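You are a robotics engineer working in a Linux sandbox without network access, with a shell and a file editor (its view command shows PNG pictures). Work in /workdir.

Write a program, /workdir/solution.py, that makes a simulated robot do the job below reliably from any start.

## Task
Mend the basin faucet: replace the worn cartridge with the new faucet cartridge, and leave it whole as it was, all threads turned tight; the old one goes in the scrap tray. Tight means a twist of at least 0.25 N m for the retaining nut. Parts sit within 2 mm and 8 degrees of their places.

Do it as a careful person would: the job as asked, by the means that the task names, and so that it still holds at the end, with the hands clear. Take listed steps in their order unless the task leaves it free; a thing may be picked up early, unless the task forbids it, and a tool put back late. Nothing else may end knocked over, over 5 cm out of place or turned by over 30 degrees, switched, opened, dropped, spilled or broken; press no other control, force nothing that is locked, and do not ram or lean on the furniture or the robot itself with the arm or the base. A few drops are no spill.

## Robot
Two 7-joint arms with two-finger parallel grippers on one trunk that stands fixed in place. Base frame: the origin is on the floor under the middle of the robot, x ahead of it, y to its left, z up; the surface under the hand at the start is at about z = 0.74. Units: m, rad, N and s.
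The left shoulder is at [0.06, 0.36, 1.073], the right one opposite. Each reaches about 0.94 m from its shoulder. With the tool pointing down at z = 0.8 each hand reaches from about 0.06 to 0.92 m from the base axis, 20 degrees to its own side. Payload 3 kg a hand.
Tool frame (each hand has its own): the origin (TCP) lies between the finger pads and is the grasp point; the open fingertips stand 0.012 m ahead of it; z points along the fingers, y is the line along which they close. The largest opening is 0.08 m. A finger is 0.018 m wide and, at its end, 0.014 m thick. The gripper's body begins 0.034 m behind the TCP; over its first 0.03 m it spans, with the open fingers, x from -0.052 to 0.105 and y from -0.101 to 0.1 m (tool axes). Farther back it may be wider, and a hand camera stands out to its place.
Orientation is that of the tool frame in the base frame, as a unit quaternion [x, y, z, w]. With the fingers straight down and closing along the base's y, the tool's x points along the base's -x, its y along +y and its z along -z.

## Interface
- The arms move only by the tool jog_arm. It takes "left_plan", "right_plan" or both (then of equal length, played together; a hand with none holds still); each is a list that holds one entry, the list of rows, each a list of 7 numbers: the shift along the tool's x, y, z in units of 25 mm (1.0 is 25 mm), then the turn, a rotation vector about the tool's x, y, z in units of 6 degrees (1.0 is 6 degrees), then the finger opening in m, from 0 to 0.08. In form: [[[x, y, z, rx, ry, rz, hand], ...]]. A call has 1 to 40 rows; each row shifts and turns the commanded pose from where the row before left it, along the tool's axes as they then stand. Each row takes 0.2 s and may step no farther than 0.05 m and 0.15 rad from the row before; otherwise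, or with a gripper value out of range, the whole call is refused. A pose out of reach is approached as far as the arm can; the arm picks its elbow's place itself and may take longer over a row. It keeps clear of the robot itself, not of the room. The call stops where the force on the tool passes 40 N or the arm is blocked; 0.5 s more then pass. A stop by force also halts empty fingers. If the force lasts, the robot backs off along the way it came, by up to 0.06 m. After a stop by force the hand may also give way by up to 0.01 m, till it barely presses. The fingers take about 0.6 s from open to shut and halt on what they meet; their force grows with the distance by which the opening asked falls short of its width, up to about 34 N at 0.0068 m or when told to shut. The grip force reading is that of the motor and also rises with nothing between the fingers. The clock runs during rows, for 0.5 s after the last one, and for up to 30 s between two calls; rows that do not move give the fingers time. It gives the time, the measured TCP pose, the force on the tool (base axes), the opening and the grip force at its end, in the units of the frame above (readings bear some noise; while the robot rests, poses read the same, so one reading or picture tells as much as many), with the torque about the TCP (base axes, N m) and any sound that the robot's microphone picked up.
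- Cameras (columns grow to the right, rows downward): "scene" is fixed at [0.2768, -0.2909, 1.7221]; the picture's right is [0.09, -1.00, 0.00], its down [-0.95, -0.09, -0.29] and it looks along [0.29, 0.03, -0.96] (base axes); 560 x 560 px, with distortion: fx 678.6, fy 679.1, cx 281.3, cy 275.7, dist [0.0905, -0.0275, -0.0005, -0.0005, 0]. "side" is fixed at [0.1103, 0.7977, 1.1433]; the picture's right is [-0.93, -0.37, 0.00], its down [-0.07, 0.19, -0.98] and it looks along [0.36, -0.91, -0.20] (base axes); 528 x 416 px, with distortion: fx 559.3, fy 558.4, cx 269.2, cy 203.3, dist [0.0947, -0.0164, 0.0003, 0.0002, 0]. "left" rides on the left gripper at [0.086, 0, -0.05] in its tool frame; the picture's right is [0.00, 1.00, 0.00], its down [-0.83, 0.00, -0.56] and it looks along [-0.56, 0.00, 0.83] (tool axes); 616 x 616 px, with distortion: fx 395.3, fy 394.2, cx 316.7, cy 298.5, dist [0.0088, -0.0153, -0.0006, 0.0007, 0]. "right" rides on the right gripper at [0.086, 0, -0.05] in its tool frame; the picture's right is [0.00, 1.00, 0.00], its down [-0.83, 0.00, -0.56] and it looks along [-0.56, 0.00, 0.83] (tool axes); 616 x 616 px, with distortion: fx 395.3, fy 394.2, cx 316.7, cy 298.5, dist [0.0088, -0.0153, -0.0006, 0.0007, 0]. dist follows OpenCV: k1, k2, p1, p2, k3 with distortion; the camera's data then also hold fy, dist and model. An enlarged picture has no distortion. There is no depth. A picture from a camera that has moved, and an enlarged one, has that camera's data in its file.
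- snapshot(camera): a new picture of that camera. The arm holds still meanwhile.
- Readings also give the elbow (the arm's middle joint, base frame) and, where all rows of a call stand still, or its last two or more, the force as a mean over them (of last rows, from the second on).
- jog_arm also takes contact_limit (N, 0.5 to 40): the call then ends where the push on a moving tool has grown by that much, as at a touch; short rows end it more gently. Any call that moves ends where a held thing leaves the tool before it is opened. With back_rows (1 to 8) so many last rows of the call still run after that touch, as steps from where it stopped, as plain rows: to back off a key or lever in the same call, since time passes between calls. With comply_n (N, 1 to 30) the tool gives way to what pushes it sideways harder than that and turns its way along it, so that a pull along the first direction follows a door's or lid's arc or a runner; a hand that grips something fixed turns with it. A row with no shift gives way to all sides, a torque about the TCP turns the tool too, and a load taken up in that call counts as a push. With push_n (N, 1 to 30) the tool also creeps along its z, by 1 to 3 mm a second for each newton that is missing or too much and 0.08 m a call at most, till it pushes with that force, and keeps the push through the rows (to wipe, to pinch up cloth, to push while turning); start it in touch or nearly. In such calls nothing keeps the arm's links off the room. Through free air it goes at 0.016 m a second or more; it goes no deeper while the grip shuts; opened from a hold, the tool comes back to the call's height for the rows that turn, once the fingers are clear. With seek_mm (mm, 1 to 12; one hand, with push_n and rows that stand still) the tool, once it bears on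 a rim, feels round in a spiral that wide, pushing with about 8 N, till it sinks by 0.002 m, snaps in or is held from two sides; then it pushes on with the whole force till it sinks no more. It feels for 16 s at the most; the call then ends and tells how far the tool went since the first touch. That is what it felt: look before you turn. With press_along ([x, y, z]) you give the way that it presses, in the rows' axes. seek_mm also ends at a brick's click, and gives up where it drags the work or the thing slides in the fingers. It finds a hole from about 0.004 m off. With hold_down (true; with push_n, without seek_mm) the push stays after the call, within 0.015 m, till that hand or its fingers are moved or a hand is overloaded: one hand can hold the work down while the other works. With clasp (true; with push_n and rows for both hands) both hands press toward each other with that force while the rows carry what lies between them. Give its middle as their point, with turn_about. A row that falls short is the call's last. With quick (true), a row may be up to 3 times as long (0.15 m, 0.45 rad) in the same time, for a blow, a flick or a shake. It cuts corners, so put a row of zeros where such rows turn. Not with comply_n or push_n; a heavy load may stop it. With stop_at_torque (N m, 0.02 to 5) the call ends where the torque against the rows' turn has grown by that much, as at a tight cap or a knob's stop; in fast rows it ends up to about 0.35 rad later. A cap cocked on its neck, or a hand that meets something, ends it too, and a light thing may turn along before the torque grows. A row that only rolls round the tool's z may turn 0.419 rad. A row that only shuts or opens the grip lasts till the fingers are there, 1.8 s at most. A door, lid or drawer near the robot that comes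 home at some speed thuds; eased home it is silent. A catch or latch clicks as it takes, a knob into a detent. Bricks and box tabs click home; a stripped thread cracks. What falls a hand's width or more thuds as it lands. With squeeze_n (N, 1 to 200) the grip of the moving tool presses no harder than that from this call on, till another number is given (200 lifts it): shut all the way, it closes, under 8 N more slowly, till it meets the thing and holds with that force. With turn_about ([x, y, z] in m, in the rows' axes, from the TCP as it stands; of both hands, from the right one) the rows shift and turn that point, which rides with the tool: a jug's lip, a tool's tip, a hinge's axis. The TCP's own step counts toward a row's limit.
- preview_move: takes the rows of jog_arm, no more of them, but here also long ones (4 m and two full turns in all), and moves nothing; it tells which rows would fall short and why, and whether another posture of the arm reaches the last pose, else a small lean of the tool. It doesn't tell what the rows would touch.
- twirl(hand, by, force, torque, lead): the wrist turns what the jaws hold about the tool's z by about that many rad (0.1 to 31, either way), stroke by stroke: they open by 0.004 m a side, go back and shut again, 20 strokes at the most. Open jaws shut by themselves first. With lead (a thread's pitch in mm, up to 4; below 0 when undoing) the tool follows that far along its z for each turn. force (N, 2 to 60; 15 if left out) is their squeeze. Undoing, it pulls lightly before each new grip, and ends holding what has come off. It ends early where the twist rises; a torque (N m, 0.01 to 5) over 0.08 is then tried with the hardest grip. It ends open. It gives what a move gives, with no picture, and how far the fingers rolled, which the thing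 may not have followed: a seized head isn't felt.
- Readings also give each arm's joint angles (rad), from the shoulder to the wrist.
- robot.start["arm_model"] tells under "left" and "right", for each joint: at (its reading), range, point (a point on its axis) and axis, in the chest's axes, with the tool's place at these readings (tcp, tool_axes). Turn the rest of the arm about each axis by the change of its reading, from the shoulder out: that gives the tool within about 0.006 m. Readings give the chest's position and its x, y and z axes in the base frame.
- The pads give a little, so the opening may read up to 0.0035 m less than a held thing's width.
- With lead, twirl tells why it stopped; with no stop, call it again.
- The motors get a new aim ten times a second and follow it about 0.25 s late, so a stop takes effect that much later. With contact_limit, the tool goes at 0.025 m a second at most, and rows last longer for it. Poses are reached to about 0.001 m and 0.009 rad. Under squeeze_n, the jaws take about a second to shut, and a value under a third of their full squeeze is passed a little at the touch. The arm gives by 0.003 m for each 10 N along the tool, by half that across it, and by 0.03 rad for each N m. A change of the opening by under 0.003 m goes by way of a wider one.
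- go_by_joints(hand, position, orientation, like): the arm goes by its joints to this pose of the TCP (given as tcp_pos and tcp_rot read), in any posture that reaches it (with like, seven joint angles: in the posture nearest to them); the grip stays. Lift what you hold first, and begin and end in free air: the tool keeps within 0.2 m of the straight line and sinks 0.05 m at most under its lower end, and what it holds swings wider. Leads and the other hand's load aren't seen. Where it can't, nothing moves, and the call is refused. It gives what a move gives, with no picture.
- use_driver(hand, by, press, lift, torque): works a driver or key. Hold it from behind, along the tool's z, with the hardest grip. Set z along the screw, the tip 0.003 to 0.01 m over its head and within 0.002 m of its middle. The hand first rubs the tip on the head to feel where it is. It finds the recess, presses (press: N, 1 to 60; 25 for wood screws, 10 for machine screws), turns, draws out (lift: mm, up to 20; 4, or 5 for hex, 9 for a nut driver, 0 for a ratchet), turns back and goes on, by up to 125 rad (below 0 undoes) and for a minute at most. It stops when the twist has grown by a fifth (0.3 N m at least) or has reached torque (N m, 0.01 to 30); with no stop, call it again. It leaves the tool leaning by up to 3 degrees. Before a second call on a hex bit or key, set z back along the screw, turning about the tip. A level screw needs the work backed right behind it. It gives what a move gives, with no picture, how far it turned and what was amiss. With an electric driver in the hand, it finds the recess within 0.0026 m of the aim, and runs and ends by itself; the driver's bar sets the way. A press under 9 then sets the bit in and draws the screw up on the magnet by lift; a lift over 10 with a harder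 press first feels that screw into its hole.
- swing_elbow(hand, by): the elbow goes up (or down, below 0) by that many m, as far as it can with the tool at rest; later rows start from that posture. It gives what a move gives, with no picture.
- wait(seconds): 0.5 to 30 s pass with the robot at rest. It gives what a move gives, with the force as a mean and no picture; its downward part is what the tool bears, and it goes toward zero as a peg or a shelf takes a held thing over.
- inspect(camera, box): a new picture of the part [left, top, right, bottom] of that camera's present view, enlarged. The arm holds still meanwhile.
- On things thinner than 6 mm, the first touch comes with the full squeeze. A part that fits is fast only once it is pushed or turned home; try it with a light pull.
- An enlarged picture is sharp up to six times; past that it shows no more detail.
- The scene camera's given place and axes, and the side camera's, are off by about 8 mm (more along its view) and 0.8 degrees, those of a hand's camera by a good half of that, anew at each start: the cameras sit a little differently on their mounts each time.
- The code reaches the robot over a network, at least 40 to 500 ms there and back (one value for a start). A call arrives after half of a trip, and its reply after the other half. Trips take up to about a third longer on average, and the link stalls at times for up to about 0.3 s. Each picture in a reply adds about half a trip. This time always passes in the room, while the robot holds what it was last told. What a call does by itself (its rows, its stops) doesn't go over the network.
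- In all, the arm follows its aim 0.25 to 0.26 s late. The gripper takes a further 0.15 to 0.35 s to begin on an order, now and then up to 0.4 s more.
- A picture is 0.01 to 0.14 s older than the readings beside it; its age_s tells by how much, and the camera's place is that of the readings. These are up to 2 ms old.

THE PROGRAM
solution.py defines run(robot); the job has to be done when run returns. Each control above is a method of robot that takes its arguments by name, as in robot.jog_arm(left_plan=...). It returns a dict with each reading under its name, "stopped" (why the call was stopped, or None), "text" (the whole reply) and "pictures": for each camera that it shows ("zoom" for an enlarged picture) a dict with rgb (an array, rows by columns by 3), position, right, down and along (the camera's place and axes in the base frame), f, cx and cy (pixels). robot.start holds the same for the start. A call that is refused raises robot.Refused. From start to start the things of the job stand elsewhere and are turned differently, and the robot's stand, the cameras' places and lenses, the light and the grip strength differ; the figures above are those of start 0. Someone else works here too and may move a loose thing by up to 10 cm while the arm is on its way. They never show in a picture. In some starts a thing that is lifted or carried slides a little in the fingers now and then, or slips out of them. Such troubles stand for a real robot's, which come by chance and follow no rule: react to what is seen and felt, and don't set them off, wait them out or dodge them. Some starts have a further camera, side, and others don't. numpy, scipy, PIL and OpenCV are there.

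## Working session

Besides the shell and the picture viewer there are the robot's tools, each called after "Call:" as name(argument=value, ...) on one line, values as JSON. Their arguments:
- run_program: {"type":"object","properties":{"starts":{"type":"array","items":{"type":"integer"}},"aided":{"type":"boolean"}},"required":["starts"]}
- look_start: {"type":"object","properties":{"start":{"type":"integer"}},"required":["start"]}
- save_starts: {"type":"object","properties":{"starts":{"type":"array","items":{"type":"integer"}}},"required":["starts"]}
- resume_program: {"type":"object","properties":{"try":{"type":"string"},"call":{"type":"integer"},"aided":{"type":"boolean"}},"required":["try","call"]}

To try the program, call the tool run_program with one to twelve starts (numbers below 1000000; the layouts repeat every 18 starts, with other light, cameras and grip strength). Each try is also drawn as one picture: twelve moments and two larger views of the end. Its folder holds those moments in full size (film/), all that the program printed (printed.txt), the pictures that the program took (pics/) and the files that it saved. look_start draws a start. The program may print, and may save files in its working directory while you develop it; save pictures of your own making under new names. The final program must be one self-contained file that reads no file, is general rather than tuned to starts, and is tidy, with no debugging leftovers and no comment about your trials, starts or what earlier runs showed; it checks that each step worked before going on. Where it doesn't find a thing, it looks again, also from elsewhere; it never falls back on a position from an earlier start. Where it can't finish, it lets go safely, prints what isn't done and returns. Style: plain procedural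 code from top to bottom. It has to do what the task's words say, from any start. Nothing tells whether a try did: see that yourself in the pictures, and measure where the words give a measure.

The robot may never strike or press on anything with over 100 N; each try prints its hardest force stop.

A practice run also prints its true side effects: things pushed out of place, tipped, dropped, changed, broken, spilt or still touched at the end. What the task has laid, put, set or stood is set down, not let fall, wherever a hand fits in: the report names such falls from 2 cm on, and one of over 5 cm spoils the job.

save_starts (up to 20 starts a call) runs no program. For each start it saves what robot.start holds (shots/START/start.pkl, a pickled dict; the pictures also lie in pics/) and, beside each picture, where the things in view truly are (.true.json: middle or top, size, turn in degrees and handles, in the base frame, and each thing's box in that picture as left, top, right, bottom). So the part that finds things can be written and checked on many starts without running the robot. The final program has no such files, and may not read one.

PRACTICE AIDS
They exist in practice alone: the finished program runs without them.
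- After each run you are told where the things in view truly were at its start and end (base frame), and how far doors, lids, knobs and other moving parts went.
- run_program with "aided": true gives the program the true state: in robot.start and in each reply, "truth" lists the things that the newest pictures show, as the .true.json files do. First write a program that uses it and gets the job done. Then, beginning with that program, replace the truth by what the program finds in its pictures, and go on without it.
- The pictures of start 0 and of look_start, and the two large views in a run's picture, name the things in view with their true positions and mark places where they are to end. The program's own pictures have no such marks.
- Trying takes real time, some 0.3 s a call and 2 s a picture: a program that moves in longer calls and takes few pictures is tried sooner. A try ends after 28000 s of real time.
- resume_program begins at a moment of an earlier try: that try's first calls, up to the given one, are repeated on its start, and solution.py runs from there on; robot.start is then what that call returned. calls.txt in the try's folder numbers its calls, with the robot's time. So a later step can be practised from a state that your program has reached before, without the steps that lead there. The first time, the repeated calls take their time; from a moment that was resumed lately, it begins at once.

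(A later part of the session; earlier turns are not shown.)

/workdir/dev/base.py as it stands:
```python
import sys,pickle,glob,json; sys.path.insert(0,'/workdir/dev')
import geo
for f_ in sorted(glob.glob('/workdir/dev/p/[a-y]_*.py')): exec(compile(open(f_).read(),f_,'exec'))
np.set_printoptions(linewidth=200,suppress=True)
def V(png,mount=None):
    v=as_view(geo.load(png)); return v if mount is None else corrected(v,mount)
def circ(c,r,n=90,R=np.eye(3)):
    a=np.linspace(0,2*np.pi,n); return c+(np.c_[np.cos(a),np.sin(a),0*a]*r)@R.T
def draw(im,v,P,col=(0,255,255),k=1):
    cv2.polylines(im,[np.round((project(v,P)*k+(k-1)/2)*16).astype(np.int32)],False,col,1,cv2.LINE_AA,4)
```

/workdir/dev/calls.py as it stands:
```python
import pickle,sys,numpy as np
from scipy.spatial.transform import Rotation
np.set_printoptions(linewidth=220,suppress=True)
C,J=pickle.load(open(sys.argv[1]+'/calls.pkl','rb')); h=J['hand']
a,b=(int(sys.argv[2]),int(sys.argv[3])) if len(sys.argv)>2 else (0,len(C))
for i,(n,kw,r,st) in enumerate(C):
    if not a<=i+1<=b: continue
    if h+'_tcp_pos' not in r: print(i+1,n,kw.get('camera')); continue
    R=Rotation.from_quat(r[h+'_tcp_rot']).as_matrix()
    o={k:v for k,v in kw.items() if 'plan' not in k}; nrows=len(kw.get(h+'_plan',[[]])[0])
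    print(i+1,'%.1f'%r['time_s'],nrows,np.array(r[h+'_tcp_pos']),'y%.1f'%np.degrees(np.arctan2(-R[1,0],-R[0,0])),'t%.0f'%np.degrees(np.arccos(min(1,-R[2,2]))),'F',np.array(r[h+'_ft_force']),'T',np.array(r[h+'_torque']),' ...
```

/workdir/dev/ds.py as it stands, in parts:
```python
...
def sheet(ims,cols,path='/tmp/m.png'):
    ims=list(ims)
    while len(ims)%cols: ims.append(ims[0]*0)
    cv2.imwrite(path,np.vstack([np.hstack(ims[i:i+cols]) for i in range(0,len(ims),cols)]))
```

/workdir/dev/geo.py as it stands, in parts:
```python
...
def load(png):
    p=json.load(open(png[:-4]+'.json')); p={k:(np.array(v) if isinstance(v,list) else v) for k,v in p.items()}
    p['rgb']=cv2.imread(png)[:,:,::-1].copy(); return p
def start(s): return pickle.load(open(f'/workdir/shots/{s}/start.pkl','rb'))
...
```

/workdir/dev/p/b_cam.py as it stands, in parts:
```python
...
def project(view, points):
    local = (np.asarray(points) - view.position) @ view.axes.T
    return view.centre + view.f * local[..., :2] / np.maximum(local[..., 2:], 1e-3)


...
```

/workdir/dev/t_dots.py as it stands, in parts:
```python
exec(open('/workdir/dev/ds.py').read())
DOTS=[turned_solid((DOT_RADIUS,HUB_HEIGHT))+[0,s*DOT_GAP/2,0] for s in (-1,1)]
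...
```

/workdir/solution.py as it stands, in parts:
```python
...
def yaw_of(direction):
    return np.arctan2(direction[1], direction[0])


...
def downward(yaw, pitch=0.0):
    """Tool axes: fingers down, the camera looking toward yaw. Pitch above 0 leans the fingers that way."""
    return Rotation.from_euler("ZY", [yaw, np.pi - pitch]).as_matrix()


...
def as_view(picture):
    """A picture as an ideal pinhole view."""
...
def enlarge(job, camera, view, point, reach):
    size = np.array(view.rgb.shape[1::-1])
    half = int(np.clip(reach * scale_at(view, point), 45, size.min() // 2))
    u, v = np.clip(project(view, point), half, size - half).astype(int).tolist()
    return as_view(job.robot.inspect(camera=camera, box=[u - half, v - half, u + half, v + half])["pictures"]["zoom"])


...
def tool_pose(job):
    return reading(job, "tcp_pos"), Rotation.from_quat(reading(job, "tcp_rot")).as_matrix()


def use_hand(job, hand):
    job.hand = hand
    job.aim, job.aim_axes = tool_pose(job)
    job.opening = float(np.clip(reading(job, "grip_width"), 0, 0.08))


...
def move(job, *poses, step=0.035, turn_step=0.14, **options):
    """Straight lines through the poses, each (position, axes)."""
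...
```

```bash
cd /workdir && cut -c1-170 runs/026_start2/log.txt; cut -c1-170 runs/026_start5/log.txt
```

```text
  33.2 #19 measure_faucet [ 0.6401 -0.32    0.8887] 0.24
  50.6 #27 find scrap tray at [ -36.2 -190.     0. ] y-87 t0 ERR [0.5 0.2 0.5] y-179.9 truetilt 0
  55.6 #31 find new cartridge at [ 175.4 -137.4    0. ] y-48 t0 ERR [ 0.1 -0.2 -0. ] y0.0 truetilt 0
  70.7 #36 TEXT ['heard: pop']
  70.7 #36 choose_set_down [0.072 0.096 0.012] yaw 75 pitch 0
  90.2 #41 measure_held True lever at [71.  95.2 26. ] y75 t1 ERR [-0.5 -0.5 -0.3] y0.5 truetilt 0 inhand [0.1 0.3 3.6]
 116.3 #53 find lever at [70.1 95.6  0. ] y74 t0 ERR [-0.2  0.3 -0.3] y0.3 truetilt 0
 116.3 #53 bring DONE lever
 197.2 #91 choose_set_down [0.152 0.071 0.018] yaw 35 pitch 0
 215.5 #94 measure_held True nut at [152.3  71.6  18.7] y-14 t0 ERR [ 0.1 -0.3  0.7] y-21.2 truetilt 0 inhand [ 0.4 -0.2 17.1]
 225.3 #101 find nut at [152.2  72.    0. ] y-161 t0 ERR [ 0.2  0.3 -0. ] y-167.8 truetilt 0
 225.3 #101 bring DONE nut
 233.0 #105 find scrap tray at [ -36.3 -189.9    0. ] y-87 t0 ERR [0.6 0.1 0.5] y-179.9 truetilt 0
 246.9 #110 choose_set_down [-0.036 -0.19   0.067] yaw -5 pitch 0
 258.6 #112 measure_held True worn cartridge at [ -37.5 -190.    49.9] y-5 t1 ERR [ 1.3  0.3 -0.1] y0.5 truetilt 0 inhand [-1.  -0.  62.4]
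 258.6 #113 check_place True scrap tray at [ -37.9 -189.6    0. ] y-87 t0 ERR [ 2.2 -0.3  0.5] y-179.9 truetilt 0
 270.8 #120 find worn cartridge at [ -36.4 -190.3    4. ] y-4 t0 ERR [ 0.2 -0.4 -0. ] y0.8 truetilt 0
 270.8 #120 bring DONE worn cartridge
 277.0 #124 find new cartridge at [ 175.5 -137.5    0. ] y-48 t0 ERR [ 0.1 -0.2 -0. ] y-0.0 truetilt 0
 277.0 #124 choose_grip yaw -48 pitch 0
 285.9 #126 check_place True new cartridge at [ 175.5 -137.6    0. ] y-48 t0 ERR [ 0.  -0.1 -0. ] y-0.0 truetilt 0
 291.3 #130 check_place True new cartridge at [ 175.5 -137.4   -0. ] y-48 t0 ERR [ 0.  -0.2 -0. ] y-0.0 truetilt 0
 307.8 #133 measure_held True new cartridge at [  0.2   0.4 111.4] y0 t1 ERR [-0.6 -0.4  0.4] y0.3 truetilt 0 inhand [ 0.1 -0.1 62. ]
 315.9 #135 lower_to new cartridge at [-0.2  0.1 71.1] y0 t0 ERR [ -0.2  -0.1 -39.9] y0.3 truetilt 0
 315.9 #135 lower_into_place True
 321.2 #140 find_on_faucet True new cartridge at [-0.3 -0.2 70.1] y0 t0 ERR [-0.1  0.2  0.1] y0.2 truetilt 0
 321.2 #140 bring DONE new cartridge
 325.0 #144 find nut at [152.3  72.5   0. ] y-104 t0 ERR [ 0.1 -0.1 -0. ] y-110.4 truetilt 0
 325.0 #144 choose_grip yaw 35 pitch 0
 334.1 #147 check_place False nut at [152.3  72.5   0. ] y-104 t0 ERR [-49.9 -69.1  -0. ] y-112.4 truetilt 0
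 334.1 #147 take_loose FAILED
 342.4 #153 find nut at [101.1   4.1   0. ] y-160 t0 ERR [ 1.  -0.6 -0. ] y-169.1 truetilt 0
 342.4 #153 choose_grip yaw 5 pitch 0
 348.9 #155 check_place True nut at [101.    3.9   0. ] y-160 t0 ERR [ 1.1 -0.4 -0. ] y-169.1 truetilt 0
 353.7 #158 take_loose FAILED
 356.9 #162 find nut at [101.1   4.2   0. ] y178 t0 ERR [ 1.  -0.6 -0. ] y168.8 truetilt 0
 356.9 #162 choose_grip yaw -25 pitch 0
 364.4 #164 check_place True nut at [101.1   3.9   0. ] y178 t0 ERR [ 1.  -0.3 -0. ] y168.8 truetilt 0
 369.0 #167 take_loose FAILED
 372.4 #171 find nut at [101.3   4.    0. ] y-104 t0 ERR [ 0.8 -0.5 -0. ] y-112.3 truetilt 0
 372.4 #171 choose_grip yaw 5 pitch 0
 379.1 #173 check_place True nut at [100.9   4.    0. ] y-104 t0 ERR [ 1.2 -0.5 -0. ] y-112.3 truetilt 0
 382.0 #175 FORCE stopped in row 3 (right hand): the force on the tool passed its limit at 40 N (t
 383.6 #176 take_loose FAILED
 386.8 #180 find nut at [101.5   4.1   0. ] y-104 t0 ERR [ 0.6 -0.6 -0. ] y-112.5 truetilt 0
 386.8 #180 choose_grip yaw -25 pitch 0
 394.1 #182 check_place True nut at [101.    4.1   0. ] y-104 t0 ERR [ 1.1 -0.5 -0. ] y-112.5 truetilt 0
 398.9 #185 take_loose FAILED
 402.4 #189 find nut at [101.3   4.2   0. ] y-103 t0 ERR [ 0.9 -0.7 -0. ] y-112.2 truetilt 0
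 402.4 #189 choose_grip yaw 35 pitch 0
 409.8 #191 check_place True nut at [101.4   3.9   0. ] y-103 t0 ERR [ 0.7 -0.4 -0. ] y-112.2 truetilt 0
 415.0 #194 take_loose FAILED
 418.4 #198 find nut at [101.    4.2   0. ] y177 t0 ERR [ 1.2 -0.6 -0. ] y168.5 truetilt 0
 418.4 #198 choose_grip yaw 5 pitch 0
 424.7 #200 check_place True nut at [101.    3.7   0. ] y177 t0 ERR [ 1.1 -0.2 -0. ] y168.5 truetilt 0
 429.3 #203 take_loose FAILED
 432.5 #207 find nut at [101.2   4.    0. ] y178 t0 ERR [ 0.9 -0.4 -0. ] y168.9 truetilt 0
 432.5 #207 choose_grip yaw -25 pitch 0
 438.6 #209 check_place True nut at [101.1   3.9   0. ] y178 t0 ERR [ 1.  -0.4 -0. ] y168.9 truetilt 0
 441.8 #211 FORCE stopped in row 4 (right hand): the force on the tool passed its limit at 40 N (t
 443.4 #212 take_loose FAILED
 446.8 #216 find nut at [101.1   4.3   0. ] y177 t0 ERR [ 1.1 -0.8 -0. ] y168.7 truetilt 0
 446.8 #216 choose_grip yaw 35 pitch 0
 453.4 #218 check_place True nut at [101.4   3.7   0. ] y177 t0 ERR [ 0.7 -0.2 -0. ] y168.7 truetilt 0
 458.6 #221 take_loose FAILED
 462.0 #225 find nut at [101.4   4.1   0. ] y-160 t0 ERR [ 0.7 -0.5 -0. ] y-169.3 truetilt 0
 462.0 #225 choose_grip yaw 15 pitch 23
 471.2 #227 ELBOW [0.2659, -0.4182, 1.321]
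 471.2 #228 check_place True nut at [101.    3.9   0. ] y-160 t0 ERR [ 1.1 -0.3 -0. ] y-169.3 truetilt 0
 472.7 #229 ELBOW [0.2639, -0.4143, 1.3217]
 474.3 #230 ELBOW [0.2739, -0.4191, 1.3173]
 475.9 #231 take_loose FAILED
 481.2 #236 find nut at [101.    4.1   0. ] y-160 t0 ERR [ 1.1 -0.6 -0. ] y-169.1 truetilt 0
 481.2 #236 !! bring GiveUp('the nut could not be brought to its place')
 488.8 #238 END
  36.9 #20 measure_faucet [ 0.5898 -0.3203  0.8884] -0.09
  55.4 #28 find scrap tray at [   9.5 -188.4    0. ] y-57 t0 ERR [0.6 0.2 0.2] y-0.6 truetilt 0
  60.5 #32 find new cartridge at [ 162.7 -223.6    0. ] y-43 t0 ERR [ 0.4 -0.3 -0.3] y-0.4 truetilt 0
  77.2 #37 TEXT ['heard: pop']
  77.2 #37 choose_set_down [0.08  0.096 0.012] yaw 76 pitch 0
  96.8 #42 measure_held True lever at [78.9 96.2 25.6] y76 t0 ERR [ 0.2  0.6 -1. ] y0.1 truetilt 0 inhand [-0.1  0.1  5.5]
 123.3 #54 find lever at [80.2 96.3 -0.4] y77 t0 ERR [-0.6  0.4 -1. ] y-0.5 truetilt 0
 123.3 #54 bring DONE lever
 209.3 #93 choose_set_down [ 0.12  -0.088  0.018] yaw -54 pitch 0
 217.0 #94 travel BUMP
 225.1 #100 find_on_faucet False nut at [-0.9  0.1 90.9] y0 t0 ERR [ 226.7 -177.4   90.6] y75.9 truetilt 180
 239.0 #108 find nut at [ 225.3 -177.4    0. ] y-103 t0 ERR [ 0.8  0.5 -0.3] y-26.9 truetilt 180
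 239.0 #108 bring DONE nut
 245.8 #112 find scrap tray at [   9.7 -188.6    0. ] y-57 t0 ERR [0.4 0.3 0.2] y-0.7 truetilt 0
 260.4 #117 choose_set_down [ 0.01  -0.189  0.067] yaw -4 pitch 0
 272.0 #119 measure_held True worn cartridge at [   9.4 -188.    47.5] y-3 t1 ERR [ 1.2 -0.1 -0.8] y0.7 truetilt 0 inhand [-1.1 -0.3 64.5]
 272.0 #120 check_place True scrap tray at [   9.4 -188.2    0. ] y-57 t0 ERR [0.7 0.  0.2] y-0.7 truetilt 0
 284.7 #127 find worn cartridge at [  11.2 -188.2    4. ] y-4 t0 ERR [ 0.4  0.1 -0.3] y-0.4 truetilt 0
 284.7 #127 bring DONE worn cartridge
 294.3 #131 find new cartridge at [ 163.1 -224.1    0. ] y-43 t0 ERR [-0.   0.1 -0.3] y-0.4 truetilt 0
 294.3 #131 choose_grip yaw -43 pitch 0
 304.1 #133 check_place True new cartridge at [ 162.8 -223.4    0. ] y-43 t0 ERR [ 0.3 -0.6 -0.3] y-0.4 truetilt 0
 311.2 #138 check_place True new cartridge at [ 162.6 -222.8    0. ] y-43 t0 ERR [ 0.4 -1.2 -0.3] y-0.2 truetilt 0
 330.4 #141 measure_held True new cartridge at [  1.    1.3 109.3] y-0 t1 ERR [ 0.3 -0.5 -1. ] y-0.3 truetilt 0 inhand [-0.   0.1 63.8]
 340.1 #144 lower_to new cartridge at [-0.4  0.2 69.6] y-0 t0
 340.1 #144 lower_into_place True
 345.8 #149 find_on_faucet True new cartridge at [-0.3  0.  69.5] y0 t0 ERR [-0.4 -0.3 -0.8] y-0.1 truetilt 0
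 345.8 #149 bring DONE new cartridge
 350.4 #153 find nut at [ 225.1 -177.     0. ] y-153 t0 ERR [ 0.9  0.1 -0.3] y-76.8 truetilt 180
 350.4 #153 choose_grip yaw 6 pitch 0
 358.0 #155 check_place True nut at [ 226.1 -176.9    0. ] y-153 t0 ERR [-0.   0.1 -0.3] y-76.8 truetilt 180
 364.0 #159 check_place True nut at [ 226.4 -176.9    0. ] y-153 t0 ERR [-0.3  0.  -0.3] y-76.8 truetilt 180
 389.4 #164 measure_held True nut at [  0.9   0.  136.4] y-109 t0 ERR [-0.1 -0.3 -0.9] y-77.2 truetilt 180 inhand [-0.5  0.2 16.9]
 396.5 #166 lower_to nut at [ -0.5   0.8 108.2] y-109 t0 ERR [  1.3  -1.  -29.1] y-76.7 truetilt 180
 400.9 #169 lower_to nut at [ -0.2   0.5 107.7] y-109 t0
 405.1 #172 lower_to nut at [  0.1   0.3 107.9] y-109 t0
 410.1 #176 measure_held True nut at [  0.5   1.1 137.4] y-109 t0 ERR [ 0.2  0.6 -0.9] y-77.3 truetilt 180 inhand [-0.6 -0.2 17. ]
 417.3 #178 lower_to nut at [ -0.4   0.  107.5] y-109 t0 ERR [  1.1   1.7 -30.8] y-77.3 truetilt 180
 421.7 #181 lower_to nut at [  0.4  -0.5 107.7] y-109 t0
 428.6 #186 lower_to nut at [ -1.4   0.3 107.7] y-109 t0
 433.8 #190 measure_held True nut at [  0.8   0.8 136. ] y-109 t0 ERR [-0.  -0.  -1.3] y-77.3 truetilt 180 inhand [-0.3  0.  17.1]
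 440.5 #192 lower_to nut at [ -0.7   0.2 107.4] y-109 t0 ERR [  1.5   0.6 -29.9] y-77.3 truetilt 180
 444.7 #195 lower_to nut at [  0.7   1.6 108.8] y-109 t0
 451.4 #200 lower_to nut at [ -0.8  -1.2 107.9] y-109 t0
 452.9 #201 lower_into_place False
 454.2 #202 choose_set_down [ 0.12  -0.088  0.017] yaw -54 pitch 0
 472.7 #205 measure_held True nut at [121.1 -86.6  18.1] y147 t0 ERR [-0.2 -0.5 -0.2] y-77.6 truetilt 180 inhand [-0.9 -0.4 16.6]
 483.2 #212 find nut at [119.5 -86.4   0. ] y-122 t0 ERR [ 0.5 -0.7 -0.3] y12.5 truetilt 180
 483.2 #212 choose_grip yaw -54 pitch 0
 491.1 #214 check_place True nut at [120.6 -86.7   0. ] y-122 t0 ERR [-0.7 -0.4 -0.3] y12.5 truetilt 180
 498.5 #219 check_place True nut at [119.4 -86.3  -0. ] y-122 t0 ERR [ 0.5 -0.8 -0.3] y12.5 truetilt 180
 516.5 #223 measure_held True nut at [  0.5  -0.2 137.3] y-19 t1 ERR [ 0.2 -0.1 -1. ] y12.3 truetilt 180 inhand [ 0.3  0.1 18.2]
 523.4 #225 lower_to nut at [ -0.5   0.7 107.6] y-19 t0 ERR [  1.2  -0.9 -30.7] y12.3 truetilt 180
 527.9 #228 lower_to nut at [  0.4  -0.7 107.5] y-19 t0
 532.5 #231 lower_to nut at [  0.7  -0.2 107.7] y-18 t0
 537.8 #235 measure_held True nut at [  0.3  -0.3 137.6] y-19 t0 ERR [ 0.5  0.  -0.7] y12.3 truetilt 180 inhand [ 0.2 -0.  18.2]
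 544.5 #237 lower_to nut at [ -0.9   0.6 107.5] y-19 t0 ERR [  1.7  -0.8 -30.8] y12.3 truetilt 180
 549.1 #240 lower_to nut at [  0.3  -1.4 107.6] y-19 t0
 553.6 #243 lower_to nut at [ -0.4   0.2 107.5] y-18 t0
 558.7 #247 measure_held True nut at [  1.2   0.7 138.1] y-19 t0 ERR [-0.4  0.1 -1.2] y12.2 truetilt 179 inhand [ 0.3  0.3 18.1]
 565.5 #249 lower_to nut at [ -0.1   0.1 107.4] y-19 t0 ERR [  0.9   0.6 -31.9] y12.2 truetilt 179
 570.1 #252 lower_to nut at [  0.8   0.4 107.9] y-18 t0
 574.5 #255 lower_to nut at [ -1.4  -2.  107.4] y-19 t0
 576.0 #256 lower_into_place False
 577.2 #257 choose_set_down [ 0.12  -0.087  0.018] yaw -54 pitch 0
 595.4 #260 measure_held True nut at [121.3 -87.6  18.4] y-122 t0 ERR [-0.4 -0.5 -0.9] y12.8 truetilt 180 inhand [ 0.4 -0.2 17.7]
 605.9 #267 find nut at [120.6 -86.7   0. ] y-120 t0
 605.9 #267 choose_grip yaw -54 pitch 0
 612.8 #269 check_place True nut at [121.1 -86.6   0. ] y-120 t0
 618.6 #273 check_place True nut at [122.  -85.6   0. ] y-120 t0 ERR [-0.1 -0.4 -0.3] y14.3 truetilt 180
 637.0 #277 measure_held True nut at [  0.5   0.6 137.8] y-16 t1 ERR [ 0.3  0.1 -0.5] y10.4 truetilt 180 inhand [-1.4  0.3 18. ]
 644.0 #279 lower_to nut at [ -0.1   0.5 107.7] y-16 t0 ERR [  0.8   0.3 -30.6] y10.4 truetilt 180
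 648.5 #282 lower_to nut at [  0.9  -0.5 107.9] y-16 t0
 653.1 #285 lower_to nut at [  0.2   0.6 107.7] y-16 t0
 658.1 #289 measure_held True nut at [ -0.    1.3 137. ] y-15 t0 ERR [-0.2  0.5 -1.3] y10.8 truetilt 179 inhand [-1.5  0.2 18.6]
 665.1 #291 lower_to nut at [ -0.7  -0.5 107.2] y-15 t0 ERR [  0.5   2.3 -31.1] y10.8 truetilt 179
 669.5 #294 lower_to nut at [  0.7  -0.7 107.1] y-16 t0
 674.1 #297 lower_to nut at [ -0.7  -0.  107.2] y-15 t0
 679.3 #301 measure_held True nut at [  0.3  -0.5 139. ] y-15 t0 ERR [ 0.4  0.3 -1.3] y10.6 truetilt 179 inhand [-1.4  0.2 18.2]
 686.4 #303 lower_to nut at [  1.    0.1 107.5] y-15 t0 ERR [ -0.3  -0.3 -32.8] y10.6 truetilt 179
 690.9 #306 lower_to nut at [  0.2   0.5 107.9] y-16 t0
 695.5 #309 lower_to nut at [ -0.9  -1.3 107.6] y-15 t0
 697.1 #310 lower_into_place False
 698.3 #311 choose_set_down [ 0.121 -0.089  0.018] yaw -54 pitch 0
 716.9 #314 measure_held True nut at [121.5 -87.5  20. ] y-119 t1 ERR [ 0.4 -0.5 -0.3] y10.5 truetilt 180 inhand [-1.3 -0.  17.4]
 727.6 #321 find nut at [120.4 -87.2   0. ] y-180 t0 ERR [ 0.5 -0.9 -0.3] y-49.8 truetilt 180
 727.6 #321 choose_grip yaw -54 pitch 0
 734.6 #323 check_place True nut at [121.  -87.3   0. ] y-180 t0 ERR [-0.  -0.7 -0.3] y-49.8 truetilt 180
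 741.5 #328 check_place True nut at [121.3 -87.4   0. ] y-180 t0 ERR [-0.3 -0.6 -0.3] y-49.8 truetilt 180
 750.1 #330 !! travel Slipped()
 750.1 #330 !! lower_into_place Slipped()
 756.5 #336 find nut at [ 91.8 -67.    0. ] y-131 t0 ERR [ 1.  -0.1 -0.3] y-26.5 truetilt 180
 756.5 #336 choose_grip yaw -34 pitch 0
 763.8 #338 check_place True nut at [ 92.5 -67.3   0. ] y-131 t0 ERR [ 0.4  0.2 -0.3] y-26.5 truetilt 180
 770.9 #341 take_loose FAILED
 774.2 #345 find nut at [ 91.9 -67.    0. ] y-156 t0 ERR [ 1.  -0.1 -0.3] y-51.4 truetilt 180
 774.2 #345 choose_grip yaw -64 pitch 0
 782.5 #347 check_place True nut at [ 92.2 -67.    0. ] y-156 t0 ERR [ 0.7 -0.1 -0.3] y-51.4 truetilt 180
 788.9 #350 take_loose FAILED
 792.8 #354 find nut at [ 91.9 -67.    0. ] y-146 t0 ERR [ 1.  -0.1 -0.3] y-41.6 truetilt 180
 792.8 #354 choose_grip yaw -34 pitch 0
 800.2 #356 check_place True nut at [ 92.4 -67.    0. ] y-146 t0 ERR [ 0.4 -0.1 -0.3] y-41.6 truetilt 180
 807.1 #359 take_loose FAILED
 810.2 #363 find nut at [ 91.9 -66.8   0. ] y-135 t0 ERR [ 1.  -0.3 -0.3] y-29.9 truetilt 180
 810.2 #363 choose_grip yaw -64 pitch 0
 818.6 #365 check_place True nut at [ 92.2 -66.7   0. ] y-135 t0 ERR [ 0.7 -0.4 -0.3] y-29.9 truetilt 180
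 824.8 #369 check_place True nut at [ 93.  -66.7   0. ] y-135 t0 ERR [-0.1 -0.4 -0.3] y-29.9 truetilt 180
 841.5 #373 measure_held True nut at [ -0.7   1.  135.5] y-21 t0 ERR [ 0.5  0.8 -0.8] y-26.5 truetilt 180 inhand [ 0.1 -0.1 23.3]
 849.4 #376 lower_to nut at [  0.3   0.4 107.5] y-21 t0
 853.6 #379 lower_to nut at [ -0.1  -0.  107.6] y-21 t0
 858.0 #382 lower_to nut at [  0.4   0.1 107.4] y-21 t0
 863.1 #386 measure_held True nut at [  0.6  -0.2 137.1] y-21 t0 ERR [ 0.2 -0.1 -1.2] y-27.0 truetilt 179 inhand [ 0.   0.3 23.3]
 870.3 #388 lower_to nut at [  0.2  -1.4 107.3] y-21 t0 ERR [  0.6   1.1 -31. ] y-27.0 truetilt 179
 874.6 #391 lower_to nut at [  0.8  -0.5 107.3] y-21 t0
 878.9 #394 lower_to nut at [ -0.3   0.4 107.3] y-21 t0
 883.9 #398 measure_held True nut at [ -0.8   0.7 132.2] y-21 t1 ERR [-0.5  0.  -1.1] y-26.0 truetilt 179 inhand [ 0.   0.3 27.8]
 890.1 #400 lower_to nut at [ -0.2   0.4 107.3] y-21 t0 ERR [ -1.1   0.3 -26. ] y-26.0 truetilt 179
 894.6 #403 lower_to nut at [  1.2   1.  108.1] y-21 t0
 899.3 #406 lower_to nut at [ -1.1  -2.1 107.2] y-21 t0
 900.8 #407 lower_into_place False
 902.1 #408 choose_set_down [ 0.12  -0.088  0.028] yaw -54 pitch 0
 920.5 #411 measure_held True nut at [120.7 -86.3  18.4] y-125 t1 ERR [ 0.2 -0.7 -0.9] y-26.1 truetilt 180 inhand [-0.5  0.  27.3]
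 931.1 #418 find nut at [120.4 -86.9   0. ] y-120 t0 ERR [ 0.5 -1.2 -0.3] y-21.0 truetilt 180
 931.1 #418 choose_grip yaw -64 pitch 0
 939.5 #420 check_place True nut at [121.  -86.8   0. ] y-120 t0 ERR [-0.1 -1.2 -0.3] y-21.0 truetilt 180
 946.0 #424 check_place True nut at [122.9 -86.3   0. ] y-120 t0 ERR [ 0.  -0.8 -0.3] y-20.0 truetilt 180
 964.0 #428 measure_held True nut at [ -0.1  -1.1 137.9] y-6 t0 ERR [-0.2  0.8 -1.4] y-20.2 truetilt 180 inhand [ 1.7  0.3 18.8]
 971.0 #430 lower_to nut at [  0.7   0.2 107.8] y-6 t0 ERR [ -1.   -0.5 -31.5] y-20.4 truetilt 180
 975.6 #433 lower_to nut at [ -0.8  -0.5 107.8] y-6 t0
 980.0 #436 lower_to nut at [  1.2   0.2 107.6] y-6 t0
 985.0 #440 measure_held True nut at [ -0.7   1.4 138. ] y-6 t0 ERR [ 0.5  0.4 -1.3] y-20.2 truetilt 179 inhand [ 1.7  0.  18.6]
 992.0 #442 lower_to nut at [ -0.6   0.9 107.9] y-6 t0 ERR [  0.4   0.9 -31.4] y-20.2 truetilt 179
 996.3 #445 lower_to nut at [  0.5  -1.2 108.3] y-6 t0
1000.9 #448 lower_to nut at [ -0.2   0.7 108.1] y-7 t0
1006.0 #452 measure_held True nut at [ -0.4  -0.4 137.4] y-6 t0 ERR [ 0.2  0.2 -0.9] y-20.4 truetilt 180 inhand [ 1.5  0.1 19. ]
1014.9 #456 lower_to nut at [  0.7  -1.1 107.7] y-6 t0
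1019.4 #459 lower_to nut at [  1.1   1.1 108.5] y-6 t0
1023.8 #462 lower_to nut at [ -1.   -0.1 107.6] y-7 t0
1025.4 #463 lower_into_place False
1026.6 #464 choose_set_down [ 0.119 -0.087  0.019] yaw -54 pitch 0
1043.4 #467 measure_held True nut at [119.8 -87.1  46.7] y-110 t1 ERR [ 0.1 -1.  -0.6] y-20.0 truetilt 180 inhand [ 1.   0.  18.8]
1055.6 #474 find nut at [119.7 -87.5   0. ] y-124 t0 ERR [ 0.2 -0.6 -0.3] y-34.0 truetilt 180
1055.6 #474 choose_grip yaw -64 pitch 0
1063.9 #476 check_place True nut at [120.1 -87.8   0. ] y-124 t0 ERR [-0.2 -0.2 -0.3] y-34.0 truetilt 180
1069.8 #480 check_place True nut at [120.1 -88.    0. ] y-124 t0 ERR [-0.2 -0.  -0.3] y-34.0 truetilt 180
1088.1 #484 measure_held True nut at [  0.6  -0.1 137.8] y-10 t1 ERR [ 0.2 -0.2 -0.5] y-34.2 truetilt 180 inhand [ 1.8  0.  17.8]
1095.2 #486 lower_to nut at [  1.1   0.2 107.5] y-10 t0 ERR [ -0.3  -0.5 -30.8] y-34.2 truetilt 180
1099.3 #489 lower_to nut at [ -0.8   0.1 107.2] y-10 t0
1103.9 #492 lower_to nut at [  0.8   0.4 107.4] y-10 t0
1109.1 #496 measure_held True nut at [ -0.7  -1.1 136. ] y-10 t0 ERR [-0.5 -0.2 -1.3] y-33.8 truetilt 180 inhand [ 1.6  0.2 17.8]
1116.0 #498 lower_to nut at [  0.7  -1.4 107.5] y-10 t0 ERR [ -1.9   0.1 -29.8] y-33.8 truetilt 180
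1120.2 #501 lower_to nut at [  1.4  -0.6 107.5] y-10 t0
1125.9 #505 lower_to nut at [ -0.8   0.4 107.4] y-10 t0
1131.0 #509 measure_held True nut at [ -0.4   0.9 137.2] y-10 t0 ERR [ 0.1 -0.1 -1.1] y-34.1 truetilt 179 inhand [ 1.6 -0.5 17.5]
1138.1 #511 lower_to nut at [ -0.4  -0.  108.1] y-10 t0 ERR [  0.1   0.8 -30.2] y-34.1 truetilt 179
1142.3 #514 lower_to nut at [  0.8   1.7 109. ] y-10 t0
1146.8 #517 lower_to nut at [ -2.1  -0.7 107.6] y-10 t0
1148.3 #518 lower_into_place False
1149.5 #519 choose_set_down [ 0.119 -0.087  0.018] yaw -54 pitch 0
1166.7 #522 measure_held True nut at [119.4 -87.2  48.2] y-114 t0 ERR [ 0.5 -0.9 -0.1] y-33.7 truetilt 180 inhand [ 1.2 -0.1 16.9]
1179.2 #529 find nut at [118.5 -86.4   0. ] y-154 t0
1179.2 #529 !! bring GiveUp('the nut could not be brought to its place')
1187.1 #531 END
```

```bash
cd /workdir && for d in runs/02[1-6]_*; do grep -H -A2 -E "Slipped|BUMP" $d/log.txt | cut -c1-190 | sed 's/runs\///; s/.log.txt//' ; done | head -70; python3 dev/calls.py runs/026_start5 91 97; python3 dev/calls.py runs/026_start5 339 368 | grep -v "snap\|insp" | cut -c1-200
```

```text
022_start1: 201.0 #84 !! travel Slipped()
022_start1- 205.6 #88 find_on_faucet 4.4 nut at [ 0.2 -0.  91.4] y-0 t0 ERR [-0.4 -0.   0.3] y-18.9 truetilt 0
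022_start1- 226.5 #97 FORCE stopped in row 7 (left hand): the force on the tool passed its limit at 40 N (th
022_start2:  80.3 #36 !! lift Slipped()
022_start2-  83.8 #38 TEXT ['heard: thud']
022_start2-  83.8 #40 find_on_faucet None lever at [ -0.5  -0.2 144.5] y0 t0 ERR [766.7  23.9 884.3] y5.3 truetilt 0
022_start5: 684.2 #291 !! travel Slipped()
022_start5: 684.2 #291 !! lower_into_place Slipped()
022_start5- 692.4 #298 find lever at [78.2 98.4  0. ] y105 t0 ERR [-0.3  0.4 -0.3] y-0.3 truetilt 0
022_start5- 692.4 #298 choose_grip yaw 76 pitch 0
022_start8: 422.2 #195 !! travel Slipped()
022_start8: 422.2 #195 !! lower_into_place Slipped()
022_start8- 428.7 #202 find lever at [  74.9 -134.2    0. ] y-22 t0 ERR [ 0.3 -0.4 -0.6] y0.0 truetilt 0
022_start8- 428.7 #202 choose_grip yaw -22 pitch 0
022_start9: 496.8 #205 !! travel Slipped()
022_start9- 505.2 #212 find lever at [71.  86.3  0. ] y67 t0 ERR [-0.2  0.  -0.4] y-0.2 truetilt 0
022_start9- 505.2 #212 choose_grip yaw 67 pitch 11
026_start1: 204.5 #90 !! travel Slipped()
026_start1- 211.0 #95 find_on_faucet True nut at [-0.4  0.1 91. ] y0 t0 ERR [ 0.1  0.4 -0.1] y-22.1 truetilt 0
026_start1- 241.2 #109 FORCE stopped in row 7 (left hand): the force on the tool passed its limit at 40 N (th
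026_start5: 217.0 #94 travel BUMP
026_start5- 225.1 #100 find_on_faucet False nut at [-0.9  0.1 90.9] y0 t0 ERR [ 226.7 -177.4   90.6] y75.9 truetilt 180
026_start5- 239.0 #108 find nut at [ 225.3 -177.4    0. ] y-103 t0 ERR [ 0.8  0.5 -0.3] y-26.9 truetilt 180
--
026_start5: 750.1 #330 !! travel Slipped()
026_start5: 750.1 #330 !! lower_into_place Slipped()
026_start5- 756.5 #336 find nut at [ 91.8 -67.    0. ] y-131 t0 ERR [ 1.  -0.1 -0.3] y-26.5 truetilt 180
026_start5- 756.5 #336 choose_grip yaw -34 pitch 0
026_start9: 520.0 #221 travel BUMP
026_start9: 521.6 #222 !! lower_into_place Slipped()
026_start9- 545.9 #235 find lever at [ 59.4 101.8  -0.2] y62 t0 ERR [-0.6 -0.4 -0.7] y0.5 truetilt 0
026_start9- 545.9 #235 choose_grip yaw 62 pitch 6
91 207.0 4 [ 0.5893 -0.3197  0.8552] y49.7 t0 F [ 0.  -0.3 -2. ] T [0.02 0.   0.  ] w 0.0536 E [ 0.24 -0.37  1.35] {'contact_limit': 6} 
92 208.0 1 [ 0.5893 -0.3197  0.8552] y49.7 t0 F [ 0.3  0.2 -1.2] T [-0.02 -0.01  0.01] w 0.0536 E [ 0.24 -0.37  1.35]  
93 209.3 2 [ 0.5904 -0.3204  0.86  ] y49.7 t0 F [-0.2 -0.5 -0.7] T [-0.03  0.01  0.02] w 0.0536 E [ 0.23 -0.37  1.35]  
94 217.0 40 [ 0.5488 -0.2896  0.9091] y13.8 t0 F [ 0.7 -0.1 -0.8] T [-0.01  0.03 -0.01] w 0.0488 E [ 0.17 -0.35  1.38] {'contact_limit': 8} stopped in row 18 (right hand): the held thing left the tool; the comm
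95 218.7 4 [ 0.5481 -0.2892  0.9188] y13.9 t0 F [ 1.4 -0.7  0.4] T [-0.03  0.05  0.  ] w 0.0458 E [ 0.17 -0.35  1.39] {'contact_limit': 12} 
96 220.2 1 [ 0.5481 -0.2892  0.9187] y13.9 t0 F [ 0.3 -0.2 -0.4] T [0.03 0.01 0.02] w 0.0757 E [ 0.17 -0.35  1.39]  
97 222.0 5 [ 0.5488 -0.2893  0.9383] y13.9 t0 F [ 0.1  0.6 -0.3] T [ 0.01  0.04 -0.01] w 0.0757 E [ 0.15 -0.35  1.38]  
339 765.5 1 [ 0.4976 -0.2531  0.8455] y-33.8 t0 F [ 0.1  0.3 -0.1] T [-0.01 -0.01  0.  ] w 0.0758 E [ 0.19 -0.33  1.37]  
340 769.3 21 [ 0.4965 -0.2513  0.797 ] y-34.2 t1 F [-1.1  2.6  2.8] T [-0.18  0.07 -0.12] w 0.076 E [ 0.23 -0.32  1.35] {'contact_limit': 5} stopped in row 14 (right hand): the force on the tool chang
341 770.9 4 [ 0.4985 -0.2524  0.8159] y-34.0 t0 F [-0.2  0.1 -0.5] T [-0.01  0.    0.01] w 0.0757 E [ 0.22 -0.33  1.36]  
342 774.2 12 [ 0.5572 -0.2815  0.9228] y-23.7 t20 F [ 0.3 -0.3  0.3] T [-0.01  0.    0.02] w 0.0798 E [ 0.21 -0.34  1.36]  
346 782.5 15 [ 0.4956 -0.2508  0.7982] y-64.1 t0 F [-0.3  0.3  1.2] T [0.01 0.03 0.  ] w 0.0759 E [ 0.23 -0.32  1.35]  
348 784.3 1 [ 0.4975 -0.2533  0.7981] y-64.1 t0 F [-0.3 -0.1  0.4] T [-0.02  0.01  0.01] w 0.0759 E [ 0.23 -0.32  1.35]  
349 787.3 10 [ 0.4991 -0.2543  0.7682] y-64.0 t0 F [-0.1  2.4  2.6] T [-0.18  0.01  0.02] w 0.0759 E [ 0.26 -0.32  1.33] {'contact_limit': 5} stopped in row 10 (right hand): the force on the tool chan
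350 788.9 4 [ 0.4981 -0.2547  0.7891] y-64.1 t0 F [ 0.2 -0.2  0.1] T [-0.01  0.   -0.03] w 0.0759 E [ 0.24 -0.32  1.34]  
351 792.8 15 [ 0.5548 -0.2788  0.9236] y-23.9 t20 F [-0.4  0.1 -0.1] T [-0.04 -0.03 -0.02] w 0.0797 E [ 0.21 -0.34  1.36]  
355 800.2 11 [ 0.499  -0.2543  0.8455] y-33.9 t0 F [0.  0.2 0.1] T [ 0.   -0.01 -0.02] w 0.076 E [ 0.19 -0.33  1.37]  
357 801.9 1 [ 0.4967 -0.2538  0.8442] y-33.9 t0 F [ 1.  -0.4 -1. ] T [ 0.02 -0.02 -0.03] w 0.076 E [ 0.19 -0.33  1.37]  
358 805.5 21 [ 0.498  -0.252   0.7999] y-34.1 t0 F [0.1 1.7 0.3] T [-0.05  0.02 -0.04] w 0.0755 E [ 0.23 -0.32  1.35] {'contact_limit': 5} stopped in row 14 (right hand): the force on the tool changed
359 807.1 4 [ 0.4974 -0.2538  0.8196] y-33.9 t0 F [ 0.3 -0.5  0.9] T [ 0.    0.   -0.02] w 0.0755 E [ 0.21 -0.33  1.36]  
360 810.2 11 [ 0.5559 -0.2789  0.9222] y-24.0 t20 F [ 0.   0.  -0.5] T [ 0.01 -0.02 -0.02] w 0.0801 E [ 0.21 -0.34  1.36]  
364 818.6 15 [ 0.4962 -0.2526  0.799 ] y-63.9 t0 F [-0.2 -0.5 -0.3] T [ 0.01 -0.01  0.02] w 0.0759 E [ 0.23 -0.33  1.35]  
366 820.4 1 [ 0.4969 -0.2533  0.7992] y-63.9 t0 F [-0.4  0.4  0.1] T [ 0.01  0.03 -0.06] w 0.0759 E [ 0.23 -0.33  1.35]  
367 823.3 10 [ 0.4971 -0.2533  0.7621] y-63.9 t0 F [ 0.1  0.  -0.1] T [-0.02  0.    0.02] w 0.0759 E [ 0.26 -0.31  1.33] {'contact_limit': 5} 
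368 824.8 1 [ 0.4968 -0.2533  0.7621] y-63.9 t0 F [-0.4  0.7 -0.8] T [ 0.01  0.   -0.02] w 0.0527 E [ 0.26 -0.31  1.33]  grep: runs/023_start2/log.txt: No such file or directory
grep: runs/024_start2/log.txt: No such file or directory
grep: runs/025_start2/log.txt: No such file or directory
```

```bash
cd /workdir && ls runs/026_start5 runs/026_start5/film; python3 - <<'E'
import cv2
a=cv2.imread('start0/pics/000_side.png'); print(a.shape)
cv2.imwrite('/tmp/m.png',cv2.resize(a,None,fx=2,fy=2,interpolation=cv2.INTER_CUBIC))
E
```

```text
runs/026_start5:
calls.pkl
calls.txt
film
film.png
log.txt
pics
printed.txt
solution.py

runs/026_start5/film:
00_0s.png
01_37s.png
02_82s.png
03_132s.png
04_191s.png
05_278s.png
06_351s.png
07_514s.png
08_712s.png
09_884s.png
10_1040s.png
11_1187s.png
(416, 528, 3)
```

View /tmp/m.png

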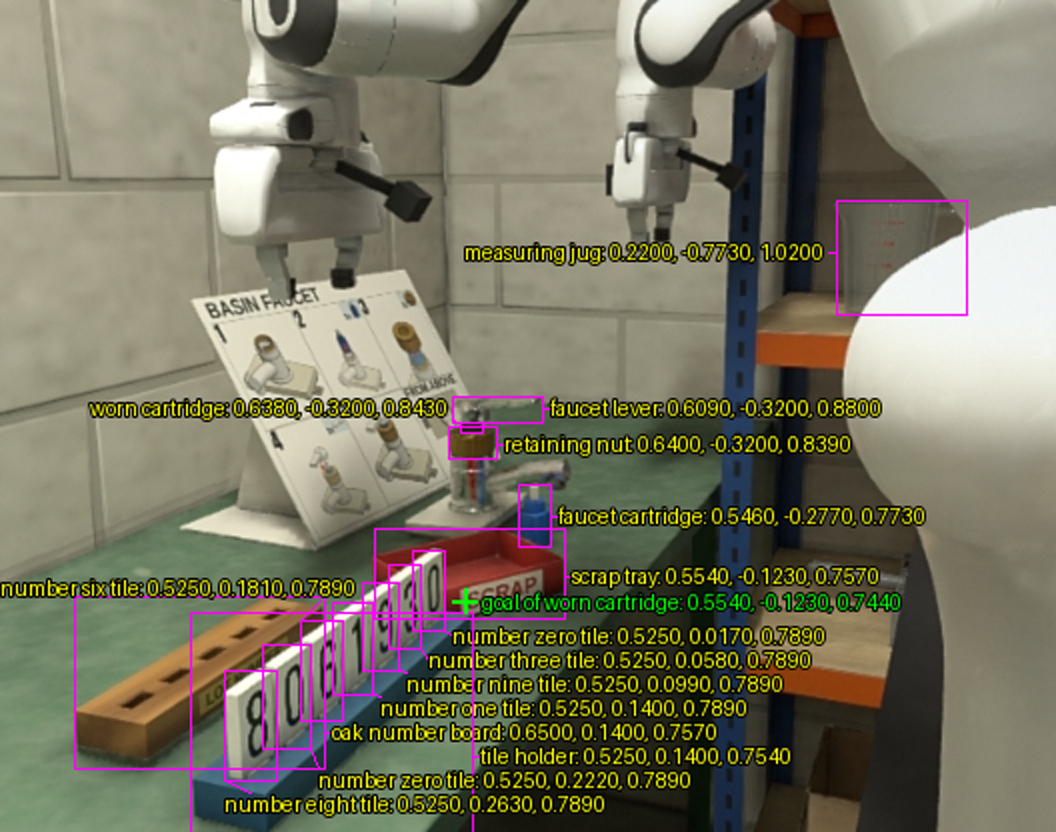

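```bash
cd /workdir && cat > /tmp/x_hand.py <<'E'

def run(robot):
    import pickle
    job = SimpleNamespace(robot=robot, last=robot.start, mount=np.zeros(6), table=0.74, held=None)
    use_hand(job, "left")
    side = as_view(robot.start["pictures"]["side"])
    out = []
    p = side.position + 0.55 * side.axes[2]; p[2] = side.position[2] - 0.034
    yaw0 = yaw_of(side.axes[2])
    for yaw, pitch in ((yaw0 + np.pi / 2, 0), (yaw0, 0), (yaw0 + 0.7, 0), (yaw0, -1.45)):
        job.opening = 0.08
        move(job, (p, downward(yaw, pitch)))
        pos, ax = tool_pose(job)
        v = enlarge(job, "side", side, pos - 0.04 * ax[:, 2], 0.13)
        out.append((vars(v), pos, ax))
    pickle.dump(out, open("hand.pkl", "wb"))
E
cat dev/p/[a-y]_*.py /tmp/x_hand.py > solution.py
```

```text
(no output)
```

Call:
run_program(starts=[0], aided=true)

```text
start 0: the program ran to its end; ended at 15 s after 8 calls; force stops 0; side effects: none; picture: runs/027_start0/film.png
truly, at the start (base frame, m): faucet cartridge middle [0.546, -0.277, 0.773], turned -152.0 degrees; retaining nut middle [0.64, -0.32, 0.839], turned -90.0 degrees; faucet lever middle [0.609, -0.32, 0.88], turned -90.0 degrees; worn cartridge middle [0.638, -0.32, 0.843], turned -90.0 degrees; scrap tray top [0.554, -0.123, 0.744], turned -123.0 degrees; number zero tile middle [0.525, 0.017, 0.789], turned -90.0 degrees; number three tile middle [0.525, 0.058, 0.789], turned -90.0 degrees; number nine tile middle [0.525, 0.099, 0.789], turned -90.0 degrees; number one tile middle [0.525, 0.14, 0.789], turned -90.0 degrees; oak number board middle [0.65, 0.14, 0.757], turned -90.0 degrees; scrap tray middle [0.554, -0.123, 0.757], turned -123.0 degrees; number six tile middle [0.525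, 0.181, 0.789], turned -90.0 degrees; tile holder middle [0.525, 0.14, 0.754], turned -90.0 degrees; number zero tile middle [0.525, 0.222, 0.789], turned -90.0 degrees; measuring jug middle [0.22, -0.773, 1.02], turned 180.0 degrees; number eight tile middle [0.525, 0.263, 0.789], turned -90.0 degrees
truly, at the end (base frame, m): faucet cartridge middle [0.546, -0.277, 0.773], turned -152.0 degrees; retaining nut middle [0.64, -0.32, 0.839], turned -90.0 degrees; faucet lever middle [0.609, -0.32, 0.88], turned -90.0 degrees; worn cartridge middle [0.638, -0.32, 0.843], turned -90.0 degrees; scrap tray top [0.554, -0.123, 0.744], turned -123.0 degrees; number eight tile middle [0.525, 0.263, 0.789], turned -90.0 degrees; measuring jug middle [0.22, -0.773, 1.02], turned 180.0 degrees; number zero tile middle [0.525, 0.222, 0.789], turned -90.0 degrees; number six tile middle [0.525, 0.181, 0.789], turned -90.0 degrees; number one tile middle [0.525, 0.14, 0.789], turned -90.0 degrees; number nine tile middle [0.525, 0.099, 0.789], turned -90.0 degrees; leaflet middle [0.834, -0.388, 0.873], turned -95.0 degrees; tile holder middle [0.525, 0.14, 0.754], turned -90.0 degrees
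```

```bash
cd /workdir && cat > /tmp/h.py <<'E'
exec(open('/workdir/dev/ds.py').read())
out=pickle.load(open('runs/027_start0/hand.pkl','rb')); ims=[]
for v,pos,ax in out:
    v=SimpleNamespace(**v); im=v.rgb[:,:,::-1].copy()
    # plane through the tcp, whose normal is the tool axis nearest to the view
    k=np.argmax(np.abs(v.axes[2]@ax)); a,b=[i for i in range(3) if i!=k]
    print(k,v.axes[2]@ax, im.shape)
    us=np.arange(-0.13,0.13,0.0004); ws=np.arange(-0.17,0.03,0.0004) if b==2 else us[75:575]
    P=pos+us[None,:,None]*ax[:,a]+ws[:,None,None]*ax[:,b]
    r=cv2.remap(im,np.float32(project(v,P)),None,cv2.INTER_CUBIC)
    for u in np.arange(-0.12,0.121,0.02):
        c=int((u-us[0])/0.0004); cv2.line(r,(c,0),(c,r.shape[0]),(0,255,255) if abs(u)>1e-6 else (0,0,255),1); cv2.putText(r,'%d'%round(u*1000),(c+2,12),0,0.4,(0,0,255),1)
    for w in np.arange(-0.16,0.121,0.02):
        c=int((w-ws[0])/0.0004); cv2.line(r,(0,c),(r.shape[1],c),(0,255,255) if abs(w)>1e-6 else (0,0,255),1); cv2.putText(r,'%d'%round(w*1000),(2,c-2),0,0.4,(0,0,255),1)
    ims.append(r[:500])
sheet(ims,2)
E
python3 /tmp/h.py
```

```text
1 [-0.00167315 -0.97965344  0.20067034] (419, 528, 3)
0 [-0.98005568  0.00323646  0.1986772 ] (419, 528, 3)
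0 [-0.74712335 -0.63327624  0.20189142] (419, 528, 3)
2 [-0.31594373  0.00197187 -0.9487718 ] (419, 528, 3)
```

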